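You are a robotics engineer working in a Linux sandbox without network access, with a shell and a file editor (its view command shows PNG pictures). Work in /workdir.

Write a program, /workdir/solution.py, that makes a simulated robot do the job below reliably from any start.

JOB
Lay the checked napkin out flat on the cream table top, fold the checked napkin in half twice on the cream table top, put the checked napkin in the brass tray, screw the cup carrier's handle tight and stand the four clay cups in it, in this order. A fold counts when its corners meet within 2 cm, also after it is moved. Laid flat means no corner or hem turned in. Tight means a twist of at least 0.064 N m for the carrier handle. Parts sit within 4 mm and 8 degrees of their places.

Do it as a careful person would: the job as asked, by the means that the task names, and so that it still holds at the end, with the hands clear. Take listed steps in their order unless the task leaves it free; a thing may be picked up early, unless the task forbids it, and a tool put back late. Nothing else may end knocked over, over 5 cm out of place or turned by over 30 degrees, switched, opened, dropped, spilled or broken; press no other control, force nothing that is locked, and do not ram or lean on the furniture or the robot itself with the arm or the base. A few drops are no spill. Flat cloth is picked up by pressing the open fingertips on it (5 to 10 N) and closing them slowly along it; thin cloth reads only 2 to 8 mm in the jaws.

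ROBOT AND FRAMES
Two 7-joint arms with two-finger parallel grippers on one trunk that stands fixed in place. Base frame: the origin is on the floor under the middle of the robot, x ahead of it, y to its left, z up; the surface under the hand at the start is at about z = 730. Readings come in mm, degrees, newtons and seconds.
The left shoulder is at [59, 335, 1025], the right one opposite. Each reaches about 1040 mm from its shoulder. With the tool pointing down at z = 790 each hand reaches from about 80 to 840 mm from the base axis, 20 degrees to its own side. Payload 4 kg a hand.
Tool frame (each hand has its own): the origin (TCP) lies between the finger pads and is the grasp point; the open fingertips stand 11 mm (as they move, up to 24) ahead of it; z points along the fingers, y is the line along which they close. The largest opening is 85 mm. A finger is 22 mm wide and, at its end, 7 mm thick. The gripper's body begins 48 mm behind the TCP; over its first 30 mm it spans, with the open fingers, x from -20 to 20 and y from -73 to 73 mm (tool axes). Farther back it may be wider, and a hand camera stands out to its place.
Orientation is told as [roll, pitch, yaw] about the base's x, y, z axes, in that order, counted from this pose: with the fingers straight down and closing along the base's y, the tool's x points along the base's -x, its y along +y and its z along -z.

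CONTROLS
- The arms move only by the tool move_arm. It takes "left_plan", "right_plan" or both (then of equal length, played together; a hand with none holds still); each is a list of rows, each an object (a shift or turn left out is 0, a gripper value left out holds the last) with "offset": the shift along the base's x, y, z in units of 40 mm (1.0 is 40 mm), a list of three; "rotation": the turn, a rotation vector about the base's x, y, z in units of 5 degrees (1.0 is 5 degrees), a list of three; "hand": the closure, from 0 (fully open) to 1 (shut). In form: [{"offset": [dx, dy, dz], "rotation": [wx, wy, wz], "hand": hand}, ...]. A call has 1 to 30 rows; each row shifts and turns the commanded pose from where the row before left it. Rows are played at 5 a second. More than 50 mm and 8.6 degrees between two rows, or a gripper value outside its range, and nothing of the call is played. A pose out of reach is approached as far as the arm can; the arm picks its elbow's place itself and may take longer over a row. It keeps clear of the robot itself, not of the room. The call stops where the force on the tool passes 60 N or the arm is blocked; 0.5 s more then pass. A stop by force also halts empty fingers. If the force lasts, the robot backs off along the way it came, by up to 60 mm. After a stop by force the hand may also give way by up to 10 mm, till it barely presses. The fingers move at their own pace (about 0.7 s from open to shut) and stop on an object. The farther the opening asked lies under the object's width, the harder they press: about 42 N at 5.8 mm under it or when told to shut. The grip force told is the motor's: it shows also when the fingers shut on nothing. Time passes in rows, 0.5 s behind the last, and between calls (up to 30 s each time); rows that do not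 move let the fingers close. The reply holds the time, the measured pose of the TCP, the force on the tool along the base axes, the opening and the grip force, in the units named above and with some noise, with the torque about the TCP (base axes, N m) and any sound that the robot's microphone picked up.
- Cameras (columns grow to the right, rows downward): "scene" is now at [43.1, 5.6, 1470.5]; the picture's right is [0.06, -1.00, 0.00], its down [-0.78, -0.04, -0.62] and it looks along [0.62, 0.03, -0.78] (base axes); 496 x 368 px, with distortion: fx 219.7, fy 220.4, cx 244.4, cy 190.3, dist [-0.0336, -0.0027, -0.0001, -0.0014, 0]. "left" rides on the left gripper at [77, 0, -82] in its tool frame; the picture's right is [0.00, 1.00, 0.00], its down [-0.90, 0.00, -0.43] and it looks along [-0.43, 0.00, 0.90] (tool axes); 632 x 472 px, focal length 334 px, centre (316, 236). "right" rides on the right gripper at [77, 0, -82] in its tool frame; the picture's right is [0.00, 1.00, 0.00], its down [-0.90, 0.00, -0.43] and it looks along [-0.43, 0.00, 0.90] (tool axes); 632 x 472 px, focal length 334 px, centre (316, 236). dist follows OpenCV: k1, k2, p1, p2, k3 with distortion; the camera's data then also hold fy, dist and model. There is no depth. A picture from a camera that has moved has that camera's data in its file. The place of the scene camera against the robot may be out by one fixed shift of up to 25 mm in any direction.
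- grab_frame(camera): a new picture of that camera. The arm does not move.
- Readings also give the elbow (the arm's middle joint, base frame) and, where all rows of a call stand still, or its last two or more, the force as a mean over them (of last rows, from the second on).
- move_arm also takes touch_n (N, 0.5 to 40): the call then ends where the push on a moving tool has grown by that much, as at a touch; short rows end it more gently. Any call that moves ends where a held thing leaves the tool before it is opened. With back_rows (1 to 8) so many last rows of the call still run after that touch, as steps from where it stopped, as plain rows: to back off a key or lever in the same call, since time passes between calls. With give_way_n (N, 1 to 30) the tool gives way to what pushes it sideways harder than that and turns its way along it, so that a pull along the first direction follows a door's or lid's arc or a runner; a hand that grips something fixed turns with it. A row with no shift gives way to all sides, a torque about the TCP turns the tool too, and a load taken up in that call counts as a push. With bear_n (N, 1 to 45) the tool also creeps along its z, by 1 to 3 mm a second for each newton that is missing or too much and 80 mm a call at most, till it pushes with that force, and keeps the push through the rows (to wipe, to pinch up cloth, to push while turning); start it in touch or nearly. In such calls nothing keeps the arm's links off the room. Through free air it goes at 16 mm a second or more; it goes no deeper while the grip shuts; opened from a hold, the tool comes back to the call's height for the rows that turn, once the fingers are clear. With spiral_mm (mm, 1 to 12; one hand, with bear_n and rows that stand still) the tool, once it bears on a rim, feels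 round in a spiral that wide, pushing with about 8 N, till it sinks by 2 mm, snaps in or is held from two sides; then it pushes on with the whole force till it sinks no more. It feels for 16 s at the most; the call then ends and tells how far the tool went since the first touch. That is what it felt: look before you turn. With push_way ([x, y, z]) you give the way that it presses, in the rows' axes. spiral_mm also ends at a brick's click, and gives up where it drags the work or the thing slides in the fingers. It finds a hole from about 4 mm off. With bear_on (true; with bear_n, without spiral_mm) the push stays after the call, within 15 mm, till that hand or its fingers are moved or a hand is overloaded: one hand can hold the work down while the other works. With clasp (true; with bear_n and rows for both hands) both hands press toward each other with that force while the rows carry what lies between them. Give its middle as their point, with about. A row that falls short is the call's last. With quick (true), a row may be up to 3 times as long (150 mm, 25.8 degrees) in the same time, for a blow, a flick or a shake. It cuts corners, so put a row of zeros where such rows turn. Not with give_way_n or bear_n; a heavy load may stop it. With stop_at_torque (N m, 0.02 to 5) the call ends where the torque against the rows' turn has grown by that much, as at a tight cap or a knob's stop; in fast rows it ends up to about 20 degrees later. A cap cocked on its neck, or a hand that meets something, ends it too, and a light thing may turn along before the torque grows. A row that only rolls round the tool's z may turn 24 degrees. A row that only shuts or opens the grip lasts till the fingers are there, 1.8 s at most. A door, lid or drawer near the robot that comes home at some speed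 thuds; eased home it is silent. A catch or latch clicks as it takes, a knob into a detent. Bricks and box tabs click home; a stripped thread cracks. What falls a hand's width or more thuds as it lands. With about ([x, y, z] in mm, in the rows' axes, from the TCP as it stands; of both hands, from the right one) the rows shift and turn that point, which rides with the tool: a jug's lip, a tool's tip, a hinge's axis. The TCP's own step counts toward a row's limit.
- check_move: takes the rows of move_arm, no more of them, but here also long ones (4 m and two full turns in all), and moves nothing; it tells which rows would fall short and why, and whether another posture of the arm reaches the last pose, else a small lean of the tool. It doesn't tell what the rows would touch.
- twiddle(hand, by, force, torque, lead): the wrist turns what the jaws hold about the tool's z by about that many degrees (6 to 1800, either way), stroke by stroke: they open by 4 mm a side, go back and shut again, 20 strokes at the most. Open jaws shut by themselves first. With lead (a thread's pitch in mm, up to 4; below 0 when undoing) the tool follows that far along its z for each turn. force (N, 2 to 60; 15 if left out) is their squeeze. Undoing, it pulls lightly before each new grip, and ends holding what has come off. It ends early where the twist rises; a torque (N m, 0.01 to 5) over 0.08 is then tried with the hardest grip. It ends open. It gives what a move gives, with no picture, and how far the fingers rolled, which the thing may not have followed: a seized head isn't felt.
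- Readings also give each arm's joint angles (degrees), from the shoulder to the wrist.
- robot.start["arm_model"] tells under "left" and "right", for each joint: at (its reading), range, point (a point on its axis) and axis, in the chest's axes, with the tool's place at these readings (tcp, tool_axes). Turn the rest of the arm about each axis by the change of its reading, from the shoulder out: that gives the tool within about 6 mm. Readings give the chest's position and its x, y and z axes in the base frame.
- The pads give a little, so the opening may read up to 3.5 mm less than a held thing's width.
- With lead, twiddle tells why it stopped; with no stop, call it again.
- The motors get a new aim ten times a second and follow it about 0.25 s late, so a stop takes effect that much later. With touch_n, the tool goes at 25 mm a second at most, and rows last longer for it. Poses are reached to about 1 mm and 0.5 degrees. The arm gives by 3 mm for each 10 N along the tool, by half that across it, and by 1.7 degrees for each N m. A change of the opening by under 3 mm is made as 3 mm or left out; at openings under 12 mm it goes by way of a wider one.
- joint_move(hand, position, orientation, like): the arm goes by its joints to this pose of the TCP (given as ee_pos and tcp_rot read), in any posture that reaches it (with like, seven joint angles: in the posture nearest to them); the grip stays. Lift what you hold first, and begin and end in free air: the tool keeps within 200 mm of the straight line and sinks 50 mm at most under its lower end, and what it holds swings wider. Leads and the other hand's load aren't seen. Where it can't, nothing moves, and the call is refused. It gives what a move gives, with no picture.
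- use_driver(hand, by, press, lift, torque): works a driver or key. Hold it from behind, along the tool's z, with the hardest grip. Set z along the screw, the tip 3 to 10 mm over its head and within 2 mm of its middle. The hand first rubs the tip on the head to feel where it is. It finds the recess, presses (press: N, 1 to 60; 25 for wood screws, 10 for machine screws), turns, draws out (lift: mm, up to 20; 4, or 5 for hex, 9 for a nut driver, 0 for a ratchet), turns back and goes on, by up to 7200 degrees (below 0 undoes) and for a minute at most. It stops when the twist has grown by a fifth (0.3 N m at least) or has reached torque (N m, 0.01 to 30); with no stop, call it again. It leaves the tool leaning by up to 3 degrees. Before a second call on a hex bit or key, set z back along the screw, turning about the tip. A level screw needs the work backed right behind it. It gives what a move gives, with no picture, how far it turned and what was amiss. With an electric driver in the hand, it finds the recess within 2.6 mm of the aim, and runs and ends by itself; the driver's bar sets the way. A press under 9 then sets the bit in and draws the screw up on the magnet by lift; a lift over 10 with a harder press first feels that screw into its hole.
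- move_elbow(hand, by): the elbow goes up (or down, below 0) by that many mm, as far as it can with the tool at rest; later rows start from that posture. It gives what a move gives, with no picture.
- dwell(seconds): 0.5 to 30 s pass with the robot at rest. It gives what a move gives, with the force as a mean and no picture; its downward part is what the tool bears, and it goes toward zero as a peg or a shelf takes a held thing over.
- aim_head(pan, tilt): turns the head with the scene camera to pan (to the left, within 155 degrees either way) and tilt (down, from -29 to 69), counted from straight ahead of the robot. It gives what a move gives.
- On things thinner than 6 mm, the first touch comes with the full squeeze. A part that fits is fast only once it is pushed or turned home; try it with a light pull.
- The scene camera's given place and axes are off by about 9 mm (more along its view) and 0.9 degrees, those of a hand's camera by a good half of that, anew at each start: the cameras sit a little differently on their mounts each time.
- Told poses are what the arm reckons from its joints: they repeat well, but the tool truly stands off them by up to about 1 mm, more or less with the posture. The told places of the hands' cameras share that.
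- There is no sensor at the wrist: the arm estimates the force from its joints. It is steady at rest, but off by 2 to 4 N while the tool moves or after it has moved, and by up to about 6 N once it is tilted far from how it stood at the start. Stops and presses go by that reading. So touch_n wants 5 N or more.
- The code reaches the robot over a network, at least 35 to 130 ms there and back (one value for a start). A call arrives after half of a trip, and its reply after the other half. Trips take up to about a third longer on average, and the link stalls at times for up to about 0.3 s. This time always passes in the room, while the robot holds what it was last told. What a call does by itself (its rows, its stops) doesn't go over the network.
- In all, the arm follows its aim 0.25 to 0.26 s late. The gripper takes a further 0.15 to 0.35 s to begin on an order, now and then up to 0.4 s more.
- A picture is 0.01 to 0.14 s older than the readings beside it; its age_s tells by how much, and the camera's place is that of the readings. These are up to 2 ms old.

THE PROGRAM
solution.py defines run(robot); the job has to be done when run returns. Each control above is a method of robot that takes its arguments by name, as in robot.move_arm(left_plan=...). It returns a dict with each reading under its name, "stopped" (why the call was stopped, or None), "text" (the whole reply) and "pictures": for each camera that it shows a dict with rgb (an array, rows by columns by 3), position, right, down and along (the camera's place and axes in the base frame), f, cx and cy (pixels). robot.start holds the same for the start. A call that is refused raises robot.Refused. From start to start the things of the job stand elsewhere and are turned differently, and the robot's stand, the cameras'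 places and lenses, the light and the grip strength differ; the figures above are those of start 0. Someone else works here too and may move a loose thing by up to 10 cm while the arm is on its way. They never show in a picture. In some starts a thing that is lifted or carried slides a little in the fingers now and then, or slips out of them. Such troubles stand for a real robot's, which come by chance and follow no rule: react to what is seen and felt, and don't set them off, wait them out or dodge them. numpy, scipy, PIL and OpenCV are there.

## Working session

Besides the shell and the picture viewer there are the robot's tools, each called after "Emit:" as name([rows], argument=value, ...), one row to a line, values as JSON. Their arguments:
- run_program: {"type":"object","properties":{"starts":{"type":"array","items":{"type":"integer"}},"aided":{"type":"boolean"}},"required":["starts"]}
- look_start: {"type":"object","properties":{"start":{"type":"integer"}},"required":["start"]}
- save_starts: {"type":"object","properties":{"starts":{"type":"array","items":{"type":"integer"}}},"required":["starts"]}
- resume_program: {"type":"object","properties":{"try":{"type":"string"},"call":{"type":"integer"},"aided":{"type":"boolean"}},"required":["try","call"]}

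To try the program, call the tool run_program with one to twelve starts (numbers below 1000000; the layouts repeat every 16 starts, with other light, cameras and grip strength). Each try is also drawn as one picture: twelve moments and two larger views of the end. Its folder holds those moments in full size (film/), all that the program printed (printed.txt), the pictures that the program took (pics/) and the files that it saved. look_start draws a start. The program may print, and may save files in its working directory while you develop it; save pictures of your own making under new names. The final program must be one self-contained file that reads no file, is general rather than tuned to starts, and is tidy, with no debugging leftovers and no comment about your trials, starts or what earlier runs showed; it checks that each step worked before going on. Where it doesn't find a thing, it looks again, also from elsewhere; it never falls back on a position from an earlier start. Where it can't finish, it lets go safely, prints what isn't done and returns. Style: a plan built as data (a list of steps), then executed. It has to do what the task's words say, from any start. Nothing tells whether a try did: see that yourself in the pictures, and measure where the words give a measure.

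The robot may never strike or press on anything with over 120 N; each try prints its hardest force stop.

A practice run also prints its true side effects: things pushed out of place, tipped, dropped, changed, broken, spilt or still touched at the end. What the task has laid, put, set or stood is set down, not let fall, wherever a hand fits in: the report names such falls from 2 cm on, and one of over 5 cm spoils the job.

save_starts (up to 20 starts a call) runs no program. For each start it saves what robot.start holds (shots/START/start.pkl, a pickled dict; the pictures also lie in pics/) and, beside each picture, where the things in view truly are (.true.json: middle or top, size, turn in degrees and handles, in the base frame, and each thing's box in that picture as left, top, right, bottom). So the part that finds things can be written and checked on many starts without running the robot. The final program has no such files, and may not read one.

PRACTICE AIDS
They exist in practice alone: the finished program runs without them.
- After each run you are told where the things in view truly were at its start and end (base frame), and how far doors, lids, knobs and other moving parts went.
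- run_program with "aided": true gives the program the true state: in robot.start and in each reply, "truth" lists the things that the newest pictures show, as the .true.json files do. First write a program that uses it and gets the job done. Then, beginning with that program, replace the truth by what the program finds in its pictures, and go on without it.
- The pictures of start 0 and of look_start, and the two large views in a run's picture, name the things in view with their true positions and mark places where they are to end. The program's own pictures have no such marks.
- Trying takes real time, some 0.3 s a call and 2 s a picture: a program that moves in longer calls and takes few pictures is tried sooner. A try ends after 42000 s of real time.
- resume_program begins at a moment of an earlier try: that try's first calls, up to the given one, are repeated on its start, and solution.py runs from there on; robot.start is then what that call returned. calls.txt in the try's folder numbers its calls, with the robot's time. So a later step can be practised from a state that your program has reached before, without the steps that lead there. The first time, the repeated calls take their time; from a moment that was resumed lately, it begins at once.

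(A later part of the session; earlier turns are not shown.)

```bash
cd /workdir; ls; wc -l src/*.py tools/*.py
```

```text
pics
runs
shots
solution.py
src
start0
tools
viz
   285 src/carrier.py
   151 src/cell.py
   239 src/cloth.py
    76 src/dev.py
    38 src/dev2.py
    32 src/devcar.py
    43 src/devrun.py
    17 src/exp.py
    15 src/exp2.py
   416 src/find.py
   250 src/motion.py
   113 src/sight.py
    20 tools/bundles.py
    12 tools/cuptest.py
    17 tools/data.py
    27 tools/fitfinger.py
    40 tools/fitfinger2.py
    30 tools/kin.py
    24 tools/nap_end.py
    23 tools/nap_sheet.py
    11 tools/naps.py
    30 tools/napview.py
    23 tools/plancheck.py
    21 tools/rect.py
    13 tools/sheet.py
    14 tools/shots.py
     3 tools/stack.py
    19 tools/testfind.py
     9 tools/truth_summary.py
  2011 total
```

```bash
cd /workdir; cat src/motion.py
```

```text
from dataclasses import dataclass, replace
from itertools import combinations, product

import numpy as np
from scipy.spatial.transform import Rotation

# --- Robot geometry (mm, degrees) ---
LEFT, RIGHT = "left", "right"
SHOULDER = {LEFT: np.array([60.0, 335.0, 1025.0]), RIGHT: np.array([60.0, -335.0, 1025.0])}
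UPPER_ARM, FOREARM, WRIST_TO_TIP = 421.0, 314.4, 333.0
TCP_TO_TIP = 23.5                       # with the jaws nearly shut
CAMERA = np.array([77.0, 0.0, -105.5])  # from the fingertips, tool axes
TOOL_DOWN = np.diag([-1.0, 1.0, -1.0])
UP = np.array([0.0, 0.0, 1.0])
OPEN, SHUT = 85.0, 0.0
ROWS_PER_S, ROWS_PER_CALL = 5.0, 30


class Trouble(Exception):
    """A step did not work out."""


def unit(v):
    v = np.asarray(v, float)
    return v / max(np.linalg.norm(v), 1e-9)


def heading(degrees):
    """Level unit vector with that azimuth."""
    return np.array([np.cos(np.radians(degrees)), np.sin(np.radians(degrees)), 0.0])


def azimuth(v):
    return float(np.degrees(np.arctan2(v[1], v[0])))


def wrap(degrees, period=360.0):
    return (degrees + period / 2) % period - period / 2


def at_height(p, z):
    return np.array([p[0], p[1], z], float)


def apart(p, q):
    """Level distance of two points."""
    return float(np.hypot(p[0] - q[0], p[1] - q[1]))


def closure(width):
    return float(np.interp(width, [0, 9.5, 16.8, 33.8, 42.3, 85.1], [1, 0.9, 0.8, 0.6, 0.5, 0]))


@dataclass(frozen=True)
class Pose:
    """A hand's place: the point between the shut fingertips, the yaw, and the lean
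    (a level vector in degrees, toward where the fingers point). The jaws close across
    the yaw's heading; the hand camera sits on the side opposite to that heading."""
    tip: np.ndarray
    yaw: float
    lean: np.ndarray = (0.0, 0.0, 0.0)
    width: float = None

    def axes(self):
        tilt = Rotation.from_rotvec([self.lean[1], -self.lean[0], 0], degrees=True)
        return (tilt * Rotation.from_euler("z", self.yaw, degrees=True)).as_matrix() @ TOOL_DOWN

    def tcp(self):
        return np.asarray(self.tip, float) - TCP_TO_TIP * self.axes()[:, 2]

    def but(self, **changes):
        return replace(self, **changes)

    def shifted(self, by):
        return replace(self, tip=np.asarray(self.tip, float) + by)


def hand_blocks(width):
    """The hand as blocks, from the fingers up, each given by its eight corners from the fingertips (tool axes)."""
    half, end = width / 2, np.interp(width, [35, 60, OPEN], [0, -4, -12])
    finger = [((-11, 11), (half, half + 11), (end - 38, end)),
              ((-14, 14), (half, half + 24), (end - 62, end - 30)),
              ((-19, 19), (half / 2, 63 + width / 8), (-115, end - 60))]
    spans = [(x, sign * np.array(y), z) for x, y, z in finger for sign in (1, -1)]
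    body = [((-x, x), (-y, y), (-380, -101)) for x, y in ((39, 17), (30, 30), (17, 41))]
    spans += [((-20, 20), (-30, 30), (-115, -71)), *body, ((-44, 44), (-44, 44), (-380, -170)),
              ((-58, -33), (-17, 17), (-145, -101)), ((62, 100), (-14, 14), (-135, -97))]
    return np.array([list(product(*span)) for span in spans], float)


def hand_corners(pose, width):
    return hand_blocks(width) @ pose.axes().T + pose.tip


def hand_distance(pose, width, points):
    """How near the hand comes to the points."""
    blocks = hand_blocks(width)
    local = ((points - pose.tip) @ pose.axes())[:, None]
    return float(np.linalg.norm(np.clip(local, blocks.min(1), blocks.max(1)) - local, axis=2).min())


def arm_azimuth(side, pose):
    """Azimuth of the wrist from its shoulder."""
    return azimuth(pose.tip - WRIST_TO_TIP * pose.axes()[:, 2] - SHOULDER[side])


def wrist_margin(side, pose):
    """Degrees left before the last joint ends (the camera then faces its own shoulder)."""
    return abs(wrap(pose.yaw - arm_azimuth(side, pose))) - 5


def posture(side, pose):
    """Rough joint angles for the pose with the elbow straight up; None if out of reach or if the wrist would flip."""
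    along = pose.axes()[:, 2]
    arm = pose.tip - WRIST_TO_TIP * along - SHOULDER[side]
    span = np.linalg.norm(arm)
    if not 260 < span < 714:
        return None
    bend = np.degrees(np.arccos((span ** 2 - UPPER_ARM ** 2 - FOREARM ** 2) / (2 * UPPER_ARM * FOREARM)))
    lift = np.degrees(np.arccos(arm[2] / span) - np.arcsin(FOREARM * np.sin(np.radians(bend)) / span))
    slope = np.radians(lift + bend)
    forearm = np.sin(slope) * heading(azimuth(arm)) + np.cos(slope) * UP
    cock = np.degrees(np.arccos(forearm @ along))
    if cock > 108 or np.arctan2(along @ heading(azimuth(arm)), along[2]) % (2 * np.pi) < slope + 0.2:
        return None
    mirror = -1 if side == LEFT else 1
    roll = wrap(pose.yaw - azimuth(arm) - 180)
    return [float(q) for q in (mirror * azimuth(arm), lift, 0, bend, 0, cock, mirror * roll)]


def reachable(side, pose, toward=None):
    """The pose, leaning outward (or along `toward`) as much as the reach asks for."""
    outward = heading(azimuth(pose.tip - SHOULDER[side]))
    way = outward if toward is None else toward * np.sign(toward @ outward)
    for extra in np.arange(0, 46, 1.5):
        leaning = pose.but(lean=np.asarray(pose.lean) + extra * way)
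        if posture(side, leaning):
            return leaning
    raise Trouble(f"{np.round(pose.tip).tolist()} is out of the {side} hand's reach")


@dataclass
class Leg:
    """One straight stretch for one hand or both."""
    goals: dict
    speed: float = 240.0
    rows: int = 1


class Rig:
    """Moves the arms and keeps the newest readings."""

    def __init__(self, robot):
        self.robot = robot
        self.reading = robot.start

    def call(self, control, **arguments):
        try:
            reply = getattr(self.robot, control)(**arguments)
        except self.robot.Refused as refusal:
            raise Trouble(f"{control} was refused: {refusal}") from refusal
        if "left_ee_pos" in reply:
            self.reading = reply
        return reply

    def width(self, side):
        return self.reading[f"{side}_width"]

    def pose(self, side):
        """The measured pose, its yaw counted through the last joint's range."""
        turn = Rotation.from_euler("xyz", self.reading[f"{side}_tcp_rot"], degrees=True)
        along = turn.apply(-UP)
        lean = unit(at_height(along, 0)) * np.degrees(np.arccos(np.clip(-along[2], -1, 1)))
        upright = Rotation.from_rotvec([-lean[1], lean[0], 0], degrees=True) * turn
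        pose = Pose(np.array(self.reading[f"{side}_ee_pos"]) + TCP_TO_TIP * along,
                    azimuth(upright.apply([1, 0, 0])), lean)
        roll = self.reading[f"{side}_joint angles"][6] * (-1 if side == LEFT else 1)
        wound = arm_azimuth(side, pose) + 180 + roll
        return pose.but(yaw=wound + wrap(pose.yaw - wound))

    def rows(self, legs):
        """The rows of move_arm that lead through these legs."""
        now = {side: self.pose(side) for leg in legs for side in leg.goals}
        plans = {side: [] for side in now}
        widths = {side: self.width(side) for side in now}
        for leg in legs:
            goals, count = dict(now), leg.rows
            for side, goal in leg.goals.items():
                middle = arm_azimuth(side, goal) + 180
                goal = goals[side] = goal.but(yaw=middle + wrap(goal.yaw - middle))
                tilt = np.linalg.norm(np.subtract(goal.lean, now[side].lean))
                way = np.linalg.norm(goal.tip - now[side].tip) + TCP_TO_TIP * np.radians(tilt)
                roll = abs(goal.yaw - now[side].yaw)
                slant = np.radians(max(np.linalg.norm(goal.lean), np.linalg.norm(now[side].lean)))
                turn = np.sqrt(roll ** 2 + tilt ** 2 + 2 * roll * tilt * np.sin(slant / 2))
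                count = max(count, way * ROWS_PER_S / leg.speed, turn / 8.4)
            count = int(np.ceil(count))
            for side, start in now.items():
                goal, last = goals[side], start
                for share in np.arange(1, count + 1) / count:
                    here = Pose(start.tip + share * (goal.tip - start.tip),
                                start.yaw + share * (goal.yaw - start.yaw),
                                start.lean + share * np.subtract(goal.lean, start.lean))
                    turn = Rotation.from_matrix(here.axes() @ last.axes().T).as_rotvec(degrees=True)
                    row = {"offset": ((here.tcp() - last.tcp()) / 40).tolist(),
                           "rotation": (turn / 5).tolist()}
                    if goal.width is not None:
                        row["hand"] = closure(widths[side] + share * (goal.width - widths[side]))
                    plans[side].append(row)
                    last = here
                if goal.width is not None:
                    widths[side] = goal.width
                now[side] = last
        return plans

    def move(self, *legs, **options):
        """Plays the legs; returns why the arms were stopped, or None."""
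        plans = self.rows(legs)
        for first in range(0, len(next(iter(plans.values()))), ROWS_PER_CALL):
            part = {f"{side}_plan": rows[first:first + ROWS_PER_CALL] for side, rows in plans.items()}
            stopped = self.call("move_arm", **part, **options)["stopped"]
            if stopped:
                return stopped
        return None

    def reach(self, *legs):
        """Plays the legs, which have to go through to their end."""
        stopped = self.move(*legs)
        if stopped:
            raise Trouble(f"the arm was stopped: {stopped}")
        for side, goal in legs[-1].goals.items():
            if np.linalg.norm(self.pose(side).tip - goal.tip) > 12:
                raise Trouble(f"the {side} hand fell short of {np.round(goal.tip).tolist()}")

    def swing(self, side, pose):
        """Takes a free hand to the pose by its joints, ending with the elbow up."""
        turn = Rotation.from_matrix(pose.axes() @ TOOL_DOWN).as_euler("xyz", degrees=True)
        return self.call("joint_move", hand=side, position=pose.tcp().tolist(),
                         orientation=turn.tolist(), like=posture(side, pose))["stopped"]


def looking(side, target, height, yaw=180.0):
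    """The pose with the camera that high over the target and the fingers out of the way."""
    for tilt in range(13, 45, 3):
        pose = Pose(np.zeros(3), yaw, -tilt * heading(yaw), OPEN)
        sight = pose.axes() @ [-np.sin(np.radians(13)), 0, np.cos(np.radians(13))]
        pose = pose.but(tip=np.asarray(target) - height * sight - pose.axes() @ CAMERA)
        if posture(side, pose):
            return pose
    return reachable(side, pose)
```

```bash
cd /workdir; cat src/cell.py
```

```text
from find import *

# --- The table and what stands on it ---
CLEAR_Z = 915.0                             # fingertips this high pass over everything
WALL_ROOM = 150.0                           # this far from the wall at the table's left edge, a hand turns freely
BACK_ZONE = np.array([95.0, -10.0])         # a leaflet leans back behind this point (from the table's middle)
BACK_SLOPE = 54.0
GLANCES = np.array([[0, 0, 0], [-60, 50, 30], [40, -70, 50], [-40, -110, 20], [30, 120, 40]], float)


def column(foot, radius, height):
    """Points on an upright cylinder."""
    return (foot + radius * circle(24) + np.linspace(0, height, 9)[:, None, None] * UP).reshape(-1, 3)


def rim(middle, yaw, side, height):
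    """Points on the upper edges and the lower corners of a square thing."""
    corners = rectangle(at_height(middle, TABLE_Z + height), yaw, side, side)
    return np.vstack([np.linspace(corners, np.roll(corners, 1, axis=0), 25).reshape(-1, 3), corners - height * UP])


class Cell:
    """What is known of the table, and the ways to find out more and to move over it."""

    def __init__(self, rig):
        self.rig = rig
        self.mounts, self.tints = {}, {}
        self.table = self.tray = self.tray_home = self.carrier = self.handle = self.napkin = None
        self.cups = []
        self.last_look = None

    def at(self, x, y, height=0.0):
        """A point counted from the table's middle."""
        return self.table + [x, y, height]

    def wall(self):
        return self.table[1] + TABLE_HALF[1]

    def look(self, side):
        picture = self.rig.call("grab_frame", camera=side)["pictures"][side]
        self.last_look = Look(picture, self.mounts[side], self.rig.pose(side), self.rig.width(side), self.tints.get(side))
        self.tints[side] = self.last_look.table_tint
        return self.last_look

    def search(self, what, finder, side, target, height, others=None):
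        """Looks down on the target, then from elsewhere, till the finder finds its thing."""
        for glance in GLANCES:
            spot = at_height(target + glance, target[2])
            spot[1] = min(spot[1], self.wall() - 105) if side == LEFT else spot[1]
            self.travel({side: looking(side, spot, height + glance[2]), **(others or {})})
            found = finder(self.look(side))
            if found is not None:
                return found
        raise Trouble(f"{what} cannot be found")

    def resting(self, side):
        """Where a hand waits, out of the other's way and view."""
        return reachable(side, Pose(self.at(-170, 260 if side == LEFT else -300, 290), 180, width=OPEN))

    def travel(self, goals, over=CLEAR_Z):
        """Takes the hands to their goals, crossing the table no lower than `over` and away from the wall."""
        def raised(poses, limit=np.inf):
            tips = {side: np.clip(pose.tip, [-np.inf, -np.inf, over], [np.inf, limit, np.inf]) for side, pose in poses.items()}
            return Leg({side: pose if (tips[side] == pose.tip).all() else reachable(side, pose.but(tip=tips[side]))
                        for side, pose in poses.items()}, rows=0)

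        now = {side: self.rig.pose(side) for side in goals}
        turning = LEFT in goals and abs(wrap(goals[LEFT].yaw - now[LEFT].yaw)) > 15
        limit = self.wall() - WALL_ROOM if turning else np.inf
        self.rig.reach(raised(now), raised(now, limit), raised(goals, limit), raised(goals), Leg(goals))

    def things(self, but=None):
        """The points of each thing that stands about, but for the one at `but`."""
        upright = [(cup, CUP_RADIUS, CUP_HEIGHT) for cup in self.cups] + [(self.handle, HANDLE_RADIUS, HANDLE_HEIGHT)]
        return [rim(*self.carrier, 2 * CARRIER_HALF, CARRIER_TOP), rim(*self.tray, TRAY_SIDE, TRAY_RIM)] + [
            column(*thing) for thing in upright if thing[0] is not None and (but is None or apart(thing[0], but) > 20)]

    def clearance(self, pose, width, but=None):
        """How near the hand comes to the wall, the leaflet, the things and, behind its fingers, the table."""
        blocks = hand_corners(pose, width) - self.table
        x, y, z = blocks.reshape(-1, 3).T
        slope = np.radians(BACK_SLOPE)
        leaflet = np.maximum(BACK_ZONE[1] - y, z * np.cos(slope) - (x - BACK_ZONE[0]) * np.sin(slope))
        return min(hand_distance(pose, width, np.vstack(self.things(but))), leaflet.min(),
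                   TABLE_HALF[1] - y.max(), blocks[2:, :, 2].min())

    def note_standing(self, look):
        """Takes over what the look shows of the carrier, its handle and the cups; True if all are known."""
        self.carrier = find_carrier(look, self.table) or self.carrier
        handle = find_handle(look, self.table)
        self.handle = self.handle if handle is None else handle
        self.note_cups(find_cups(look, self.table))
        return True if self.carrier and self.handle is not None and len(self.cups) == 4 else None

    def note_cups(self, cups):
        self.cups = (cups + [old for old in self.cups if all(apart(old, cup) > 45 for cup in cups)])[:4]


def calibrate(cell):
    """Finds how the hand cameras sit on their mounts."""
    rig = cell.rig
    for side in (LEFT, RIGHT):
        mount = find_mount(rig.robot.start["pictures"][side], rig.pose(side))
        cell.mounts[side] = np.zeros(6) if mount is None else mount


def survey(cell):
    """Finds the table and the things that stand on it."""
    right, left = np.array([470.0, -280.0, TABLE_Z]), np.array([560.0, 300.0, TABLE_Z])
    for side, target in ((LEFT, left), (RIGHT, right)):
        if cell.rig.swing(side, looking(side, target, 470)):
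            raise Trouble(f"the {side} arm was stopped on its way to look")
    cell.table = cell.search("the table", find_table, RIGHT, right, 470)
    cell.search("the carrier with its handle and cups", cell.note_standing, LEFT, cell.at(-60, 270), 500,
                {RIGHT: looking(RIGHT, cell.at(-70, -250), 470)})


def slide_tray(cell, near, goal):
    """Takes the tray, which is near that point, by its near rim and slides it to the goal (middle and yaw)."""
    def grip(place, height, width=None):
        middle, yaw = place
        return {RIGHT: reachable(RIGHT, Pose(at_height(middle - (TRAY_SIDE / 2 - 1.5) * heading(yaw), TABLE_Z + height),
                                             yaw + 90, width=width), heading(yaw))}

    rig = cell.rig
    cell.tray = cell.search("the tray", lambda look: find_tray(look, cell.table), RIGHT, near, 470)
    before, (place, yaw) = cell.last_look, goal(cell.tray)
    if apart(cell.tray[0], place) < 12 and abs(cell.tray[1] - yaw) < 4:
        return
    cell.travel(grip(cell.tray, 70, 36))
    if has_moved("brass", before, cell.look(RIGHT), grip(cell.tray, TRAY_RIM)[RIGHT].tip):
        raise Trouble("the tray has been moved")
    rig.reach(Leg(grip(cell.tray, 10), speed=150), Leg(grip(cell.tray, 10, SHUT)))
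    if not 1 < rig.width(RIGHT) < 8:
        raise Trouble("the tray's rim is not in the jaws")
    rig.reach(Leg(grip((place, yaw), 10), speed=160), Leg(grip((place, yaw), 10)), Leg(grip((place, yaw), 10, 30)),
              Leg(grip((place, yaw), 70)))
    cell.tray = (place, yaw)


def park_tray(cell):
    """Makes room for the napkin."""
    def back_corner(tray):
        cell.tray_home = cell.tray_home or tray
        return cell.at(184, -345), 0.0

    slide_tray(cell, cell.at(-70, -250), back_corner)


def return_tray(cell):
    slide_tray(cell, cell.tray[0], lambda tray: cell.tray_home)
```

```bash
cd /workdir; cat src/carrier.py
```

```text
from scipy.optimize import linear_sum_assignment

from cell import *

# --- The carrier, its handle and the cups ---
STUD_TOP, THREAD_START, THREAD_PITCH = 46.0, 37.0, 1.0
STROKE_YAW, STROKE, MOST_STROKES = 225.0, 130.0, 20
SEATING_TWIST, TIGHT_TWIST = 0.06, 0.15     # N m
SLANT, IMPOSSIBLE = 41.0, -100.0


@dataclass(frozen=True)
class Grip:
    """How the left hand takes a kind of thing: the grip's height over the thing's foot, how far
    the fingertips go beyond that, the opening, the width when held, and the leans that will do."""
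    height: float
    depth: float
    opening: float
    width: float
    leans: tuple

    def pose(self, foot, yaw, lean):
        pose = Pose(foot + self.height * UP, yaw, lean * heading(yaw), self.opening)
        return pose.shifted(self.depth * pose.axes()[:, 2])

    def holds(self, rig):
        return abs(rig.width(LEFT) - self.width) < 4.5


BY_STUD = Grip(CARRIER_TOP + 5, 0.0, 30.0, 6.0, (0, 6, -6))
BY_KNOB = Grip(KNOB_MIDDLE, 12.0, 50.0, 2 * HANDLE_RADIUS, (0, -6, -12, 12))
BY_RIM = Grip(CUP_HEIGHT - 2, TCP_TO_TIP, 72.0, 2 * CUP_RADIUS - 2, (0, 6, 12, 18, 24, -6, -12, -18))


def ease(cell, pose, but):
    """How easily the left arm takes the pose. Its elbow swings out toward the wall as the wrist rolls clockwise."""
    joints = posture(LEFT, pose)
    if not joints or abs(joints[6]) > 160:
        return IMPOSSIBLE
    swivel, lift = np.radians(joints[:2])
    elbow = SHOULDER[LEFT][1] - UPPER_ARM * np.sin(lift) * np.sin(swivel) + 0.6 * joints[6]
    room = min(cell.clearance(pose, pose.width, but), cell.wall() - 78 - elbow)
    return min(room, 14) - abs(joints[6]) / 40 - np.linalg.norm(pose.lean) / 8 if room > 2 else IMPOSSIBLE


def best_yaw(cell, grip, foot, lean, but):
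    """The ease of the best pose to hold a thing at that foot with that lean, and the pose."""
    poses = [grip.pose(foot, yaw, lean) for yaw in range(0, 360, 10)]
    return max(((ease(cell, pose, but), pose) for pose in poses), key=lambda option: option[0])


def plan_transfer(cell, grip, sources, targets):
    """Shares the targets out among the sources; returns the easiest pair with its two poses."""
    but = sources[0] if len(sources) == 1 else None
    picks = [[best_yaw(cell, grip, foot, lean, foot) for lean in grip.leans] for foot in sources]
    places = [[best_yaw(cell, grip, foot, lean, but) for lean in grip.leans] for foot in targets]
    worths = np.array([[[a[0] + b[0] for a, b in zip(pick, place)] for place in places] for pick in picks])
    i, j = max(zip(*linear_sum_assignment(worths.max(2), maximize=True)), key=lambda pair: worths[pair].max())
    pick, place = (poses[worths[i, j].argmax()][1] for poses in (picks[i], places[j]))
    if worths[i, j].max() < IMPOSSIBLE / 2:
        raise Trouble(f"there is no room for the hand at {np.round(sources[i][:2]).tolist()}")
    return sources[i], targets[j], pick, place.but(width=None)


def above(pose, mm):
    return {LEFT: reachable(LEFT, pose.shifted(mm * UP))}


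def take(cell, grip, foot, pose, finder):
    """Grips the thing at that foot, after a last look by the finder. Returns the pose that holds it."""
    rig = cell.rig
    cell.travel(above(pose, 70))
    found = finder(cell.look(LEFT))
    if found is None or apart(found, foot) > 9:
        raise Trouble("it does not stand where it was seen")
    pose = pose.shifted(at_height(found - foot, 0))
    rig.reach(Leg(above(pose, 45)), Leg({LEFT: pose}, speed=100), Leg({LEFT: pose.but(width=SHUT)}))
    if not grip.holds(rig):
        let_off(cell, grip)
        raise Trouble("it is not in the jaws")
    return pose.but(width=None)


def let_off(cell, grip, rise=70):
    pose = cell.rig.pose(LEFT).but(width=grip.opening - 2)
    cell.rig.move(Leg({LEFT: pose}), Leg({LEFT: pose}, rows=2), Leg(above(pose, rise), speed=160))


def lower(cell, pose):
    """Lowers the held thing till it bears on something; returns how far above the pose that was."""
    if not cell.rig.move(Leg({LEFT: pose.shifted(-12 * UP)}, speed=25), touch_n=5):
        return -np.inf
    return cell.rig.pose(LEFT).tip[2] - pose.tip[2]


def put_back(cell, grip, pick):
    """Stands the thing, if it is still held, where it was taken."""
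    if grip.holds(cell.rig):
        cell.travel(above(pick, 25), over=pick.tip[2] + 170)
        lower(cell, pick)
        let_off(cell, grip)


def plan_righting(cell, shape, height, middle, yaw):
    """The grip for a lying thing, that far from its foot, and the poses to pick it,
    to lay it on a free spot, to take it there at a slant and to hold it upright."""
    radius = np.interp(height, *shape.T)
    swing = 90 - np.degrees(np.arctan((shape[-1, 1] - shape[0, 1]) / shape[-1, 0]))
    grip = Grip(radius, min(radius - 8.5, 12), 2 * radius + 20, 2 * radius + 1, (0, 12, -12, 24, -24))
    point = middle + (height - shape[-1, 0] / 2) * heading(yaw)
    worth, way, lean = max((ease(cell, grip.pose(point, yaw + 90 + 90 * way, lean), None), way, lean)
                           for way in (1, -1) for lean in grip.leans)
    options = [[grip.pose(spot, turn, lean), grip.pose(spot, turn, way * SLANT),
                grip.pose(spot + (height - radius) * UP, turn, way * (SLANT - swing))]
               for spot in (cell.at(x, y) for x in (-160, -100) for y in (-40, 30)) for turn in range(0, 360, 15)]
    worths = [sum(ease(cell, pose, None) for pose in poses) for poses in options]
    if min(worth, max(worths)) < IMPOSSIBLE / 2:
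        raise Trouble("there is no room for the hand at the thing that lies on its side")
    return grip, grip.pose(point, yaw + 90 + 90 * way, lean), *options[np.argmax(worths)]


def stand_up(cell, shape, height, near):
    """Stands the thing that lies near that point on its foot; returns where."""
    rig = cell.rig
    middle, yaw = cell.search("the fallen thing", lambda look: find_lying(look, cell.table, shape, cell.things()), LEFT, near, 320)
    grip, pick, laid, slanted, upright = plan_righting(cell, shape, height, middle, yaw)
    take(cell, grip, middle, pick, lambda look: middle)
    cell.travel(above(laid.but(width=None), 12))
    lower(cell, laid.but(width=None))
    rig.reach(Leg({LEFT: laid}), Leg({LEFT: laid}, rows=2), Leg({LEFT: slanted}), Leg({LEFT: slanted.but(width=SHUT)}))
    slanted, upright = slanted.but(width=None), upright.but(width=None)
    rig.reach(Leg(above(slanted, height + 10), speed=150), Leg(above(upright, 20)))
    if not grip.holds(rig) or abs(lower(cell, upright)) > 12:
        raise Trouble("the fallen thing does not stand on its foot")
    free = rig.pose(LEFT).but(width=grip.opening)
    rig.reach(Leg({LEFT: free}), Leg({LEFT: free}, rows=3), Leg({LEFT: free.shifted(-45 * free.axes()[:, 2])}, speed=120),
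              Leg({LEFT: Pose(at_height(free.tip, CLEAR_Z), free.yaw)}))
    return at_height(upright.tip - grip.depth * upright.axes()[:, 2], TABLE_Z)


def see_carrier(cell):
    """Finds the carrier; True if its handle stands on it."""
    cell.carrier = cell.search("the carrier", lambda look: find_carrier(look, cell.table), LEFT,
                               cell.carrier[0] + [30, -70, CARRIER_TOP], 340, {RIGHT: cell.resting(RIGHT)})
    foot = cell.carrier[0] + THREAD_START * UP
    mounted = shows_foot(cell.last_look, foot)
    cell.handle = foot if mounted else cell.handle
    return mounted


def draw_carrier(cell):
    """Slides the carrier away from the wall where the hand would not fit in between."""
    mounted = see_carrier(cell)
    middle, yaw = cell.carrier
    shift = min(cell.wall() - WALL_ROOM + 4 - middle[1], 0) * heading(90)
    if shift[1] > -8:
        return
    grip, foot = (BY_KNOB, cell.handle) if mounted else (BY_STUD, middle)
    _, _, pick, _ = plan_transfer(cell, grip, [foot], [foot + shift])
    pick = take(cell, grip, foot, pick, lambda look: (follow_carrier(look, cell.carrier) or [None])[0])
    cell.rig.reach(Leg({LEFT: pick.shifted(shift)}, speed=60), Leg({LEFT: pick.shifted(shift)}))
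    let_off(cell, grip)
    cell.carrier = (middle + shift, yaw)
    see_carrier(cell)
    if apart(cell.carrier[0], middle + shift) > 10:
        raise Trouble("the carrier has not come along")


def see_handle(cell):
    """Finds the loose handle, and stands it up if it has fallen."""
    def note(look):
        cell.handle = find_handle(look, cell.table)
        return [None] if cell.handle is not None else find_lying(look, cell.table, HANDLE_SHAPE, cell.things())

    near = cell.at(0, 220) if cell.handle is None else at_height(cell.handle, TABLE_Z)
    for _ in range(3):
        lying = cell.search("the handle", note, LEFT, near - [110, 0, 0], 420)[0]
        if lying is None:
            return
        near = stand_up(cell, HANDLE_SHAPE, KNOB_MIDDLE, lying)
    raise Trouble("the handle does not stay upright")


def set_handle(cell):
    """Stands the handle on the carrier's stud."""
    if see_carrier(cell):
        return
    see_handle(cell)
    foot, _, pick, place = plan_transfer(cell, BY_KNOB, [cell.handle], [cell.carrier[0] + THREAD_START * UP])
    pick = take(cell, BY_KNOB, foot, pick, lambda look: find_handle(look, cell.table))
    try:
        cell.travel(above(place, 18), over=pick.tip[2] + CUP_HEIGHT + 20)
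        carrier = follow_carrier(cell.look(LEFT), cell.carrier)
        if not carrier or not BY_KNOB.holds(cell.rig):
            raise Trouble("the handle is not over the stud")
        place, cell.carrier = place.shifted(carrier[0] - cell.carrier[0]), carrier
        cell.rig.reach(Leg(above(place, 15), rows=2))
        if lower(cell, place) > 5:
            cell.rig.call("move_arm", left_plan=[{}] * 5, bear_n=8, spiral_mm=6, push_way=[0, 0, -1])
        cell.look(LEFT)
        if abs(cell.rig.pose(LEFT).tip[2] - place.tip[2]) > 4:
            raise Trouble("the handle does not go onto the stud")
    except Trouble:
        put_back(cell, BY_KNOB, pick)
        raise
    cell.handle = at_height(cell.carrier[0] + cell.rig.pose(LEFT).tip - place.tip, TABLE_Z + THREAD_START)
    let_off(cell, BY_KNOB, 0)


def twist_borne(cell):
    """Turns the handle on a little, pressing the carrier onto the table; returns the twist that it then bears."""
    rig = cell.rig
    rig.call("move_arm", left_plan=[{"hand": 1.0}])
    loaded = rig.call("move_arm", left_plan=[{}] * 2 + [{"rotation": [0, 0, -0.3]}] * 4, bear_n=4)["left_wrist_torque"][2]
    return loaded - rig.call("move_arm", left_plan=[{"hand": closure(BY_KNOB.width + 14)}])["left_wrist_torque"][2]


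def tighten(cell):
    """Turns the handle in short strokes, which keep the elbow off the wall, till it bears a good twist."""
    rig = cell.rig
    start = BY_KNOB.pose(cell.handle, STROKE_YAW, 0).but(width=BY_KNOB.width + 14)
    for _ in range(MOST_STROKES):
        rig.reach(Leg({LEFT: start}))
        stopped = rig.call("twiddle", hand=LEFT, by=STROKE, lead=THREAD_PITCH, torque=SEATING_TWIST)["stopped"]
        if stopped and twist_borne(cell) > TIGHT_TWIST:
            return let_off(cell, BY_KNOB)
    raise Trouble("the handle does not come tight")


def holes(cell):
    middle, yaw = cell.carrier
    return [middle + HOLE_OUT * heading(yaw + angle) + CUP_SEAT * UP for angle in (45, 135, 225, 315)]


def see_cups(cell):
    """Finds all four cups upright, or else returns where one lies on its side."""
    def note(look):
        cell.carrier = follow_carrier(look, cell.carrier) or find_carrier(look, cell.table) or cell.carrier
        cell.handle = cell.carrier[0] + THREAD_START * UP
        cell.note_cups([hole for hole in holes(cell) if hole_filled(look, hole)]
                       + [cup for cup in find_cups(look, cell.table) if apart(cup, cell.carrier[0]) > CARRIER_HALF + 20])
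        return [None] if len(cell.cups) == 4 else find_lying(look, cell.table, CUP_SHAPE, cell.things())

    middle = at_height(np.mean(cell.cups + 2 * [cell.carrier[0]], axis=0), TABLE_Z)
    cell.cups = []
    return cell.search("one of the cups", note, LEFT, middle, 480)[0]


def loose_cups(cell):
    return [cup for cup in cell.cups if cup[2] < TABLE_Z + 1]


def stand_cup(cell):
    """Stands one of the loose cups in one of the empty holes."""
    empty = [hole for hole in holes(cell) if all(apart(cup, hole) > 20 for cup in cell.cups)]
    foot, hole, pick, place = plan_transfer(cell, BY_RIM, loose_cups(cell), empty)
    pick = take(cell, BY_RIM, foot, pick, lambda look: follow_cup(look, foot))
    try:
        cell.travel(above(place, 36), over=pick.tip[2] + THREAD_START + HANDLE_HEIGHT + 12)
        cell.carrier = follow_carrier(cell.look(LEFT), cell.carrier) or cell.carrier
        if not BY_RIM.holds(cell.rig):
            raise Trouble("the cup has slipped out of the hand")
        planned, hole = hole, min(holes(cell), key=lambda other: apart(other, hole))
        place = place.shifted(hole - planned)
        cell.rig.reach(Leg(above(place, 33)))
        if not -8 < lower(cell, place) < 14:
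            raise Trouble("the cup does not go into its hole")
    except Trouble:
        put_back(cell, BY_RIM, pick)
        raise
    let_off(cell, BY_RIM)
    cell.cups = [hole if cup is foot else cup for cup in cell.cups]


def stand_cups(cell):
    """Goes on till a look shows all four cups in the carrier."""
    for _ in range(5):
        lying = see_cups(cell)
        if lying is not None:
            cell.note_cups([stand_up(cell, CUP_SHAPE, 44, lying)])
        elif not loose_cups(cell):
            return
        while lying is None and loose_cups(cell):
            stand_cup(cell)
    raise Trouble("a cup does not stay in the carrier")
```

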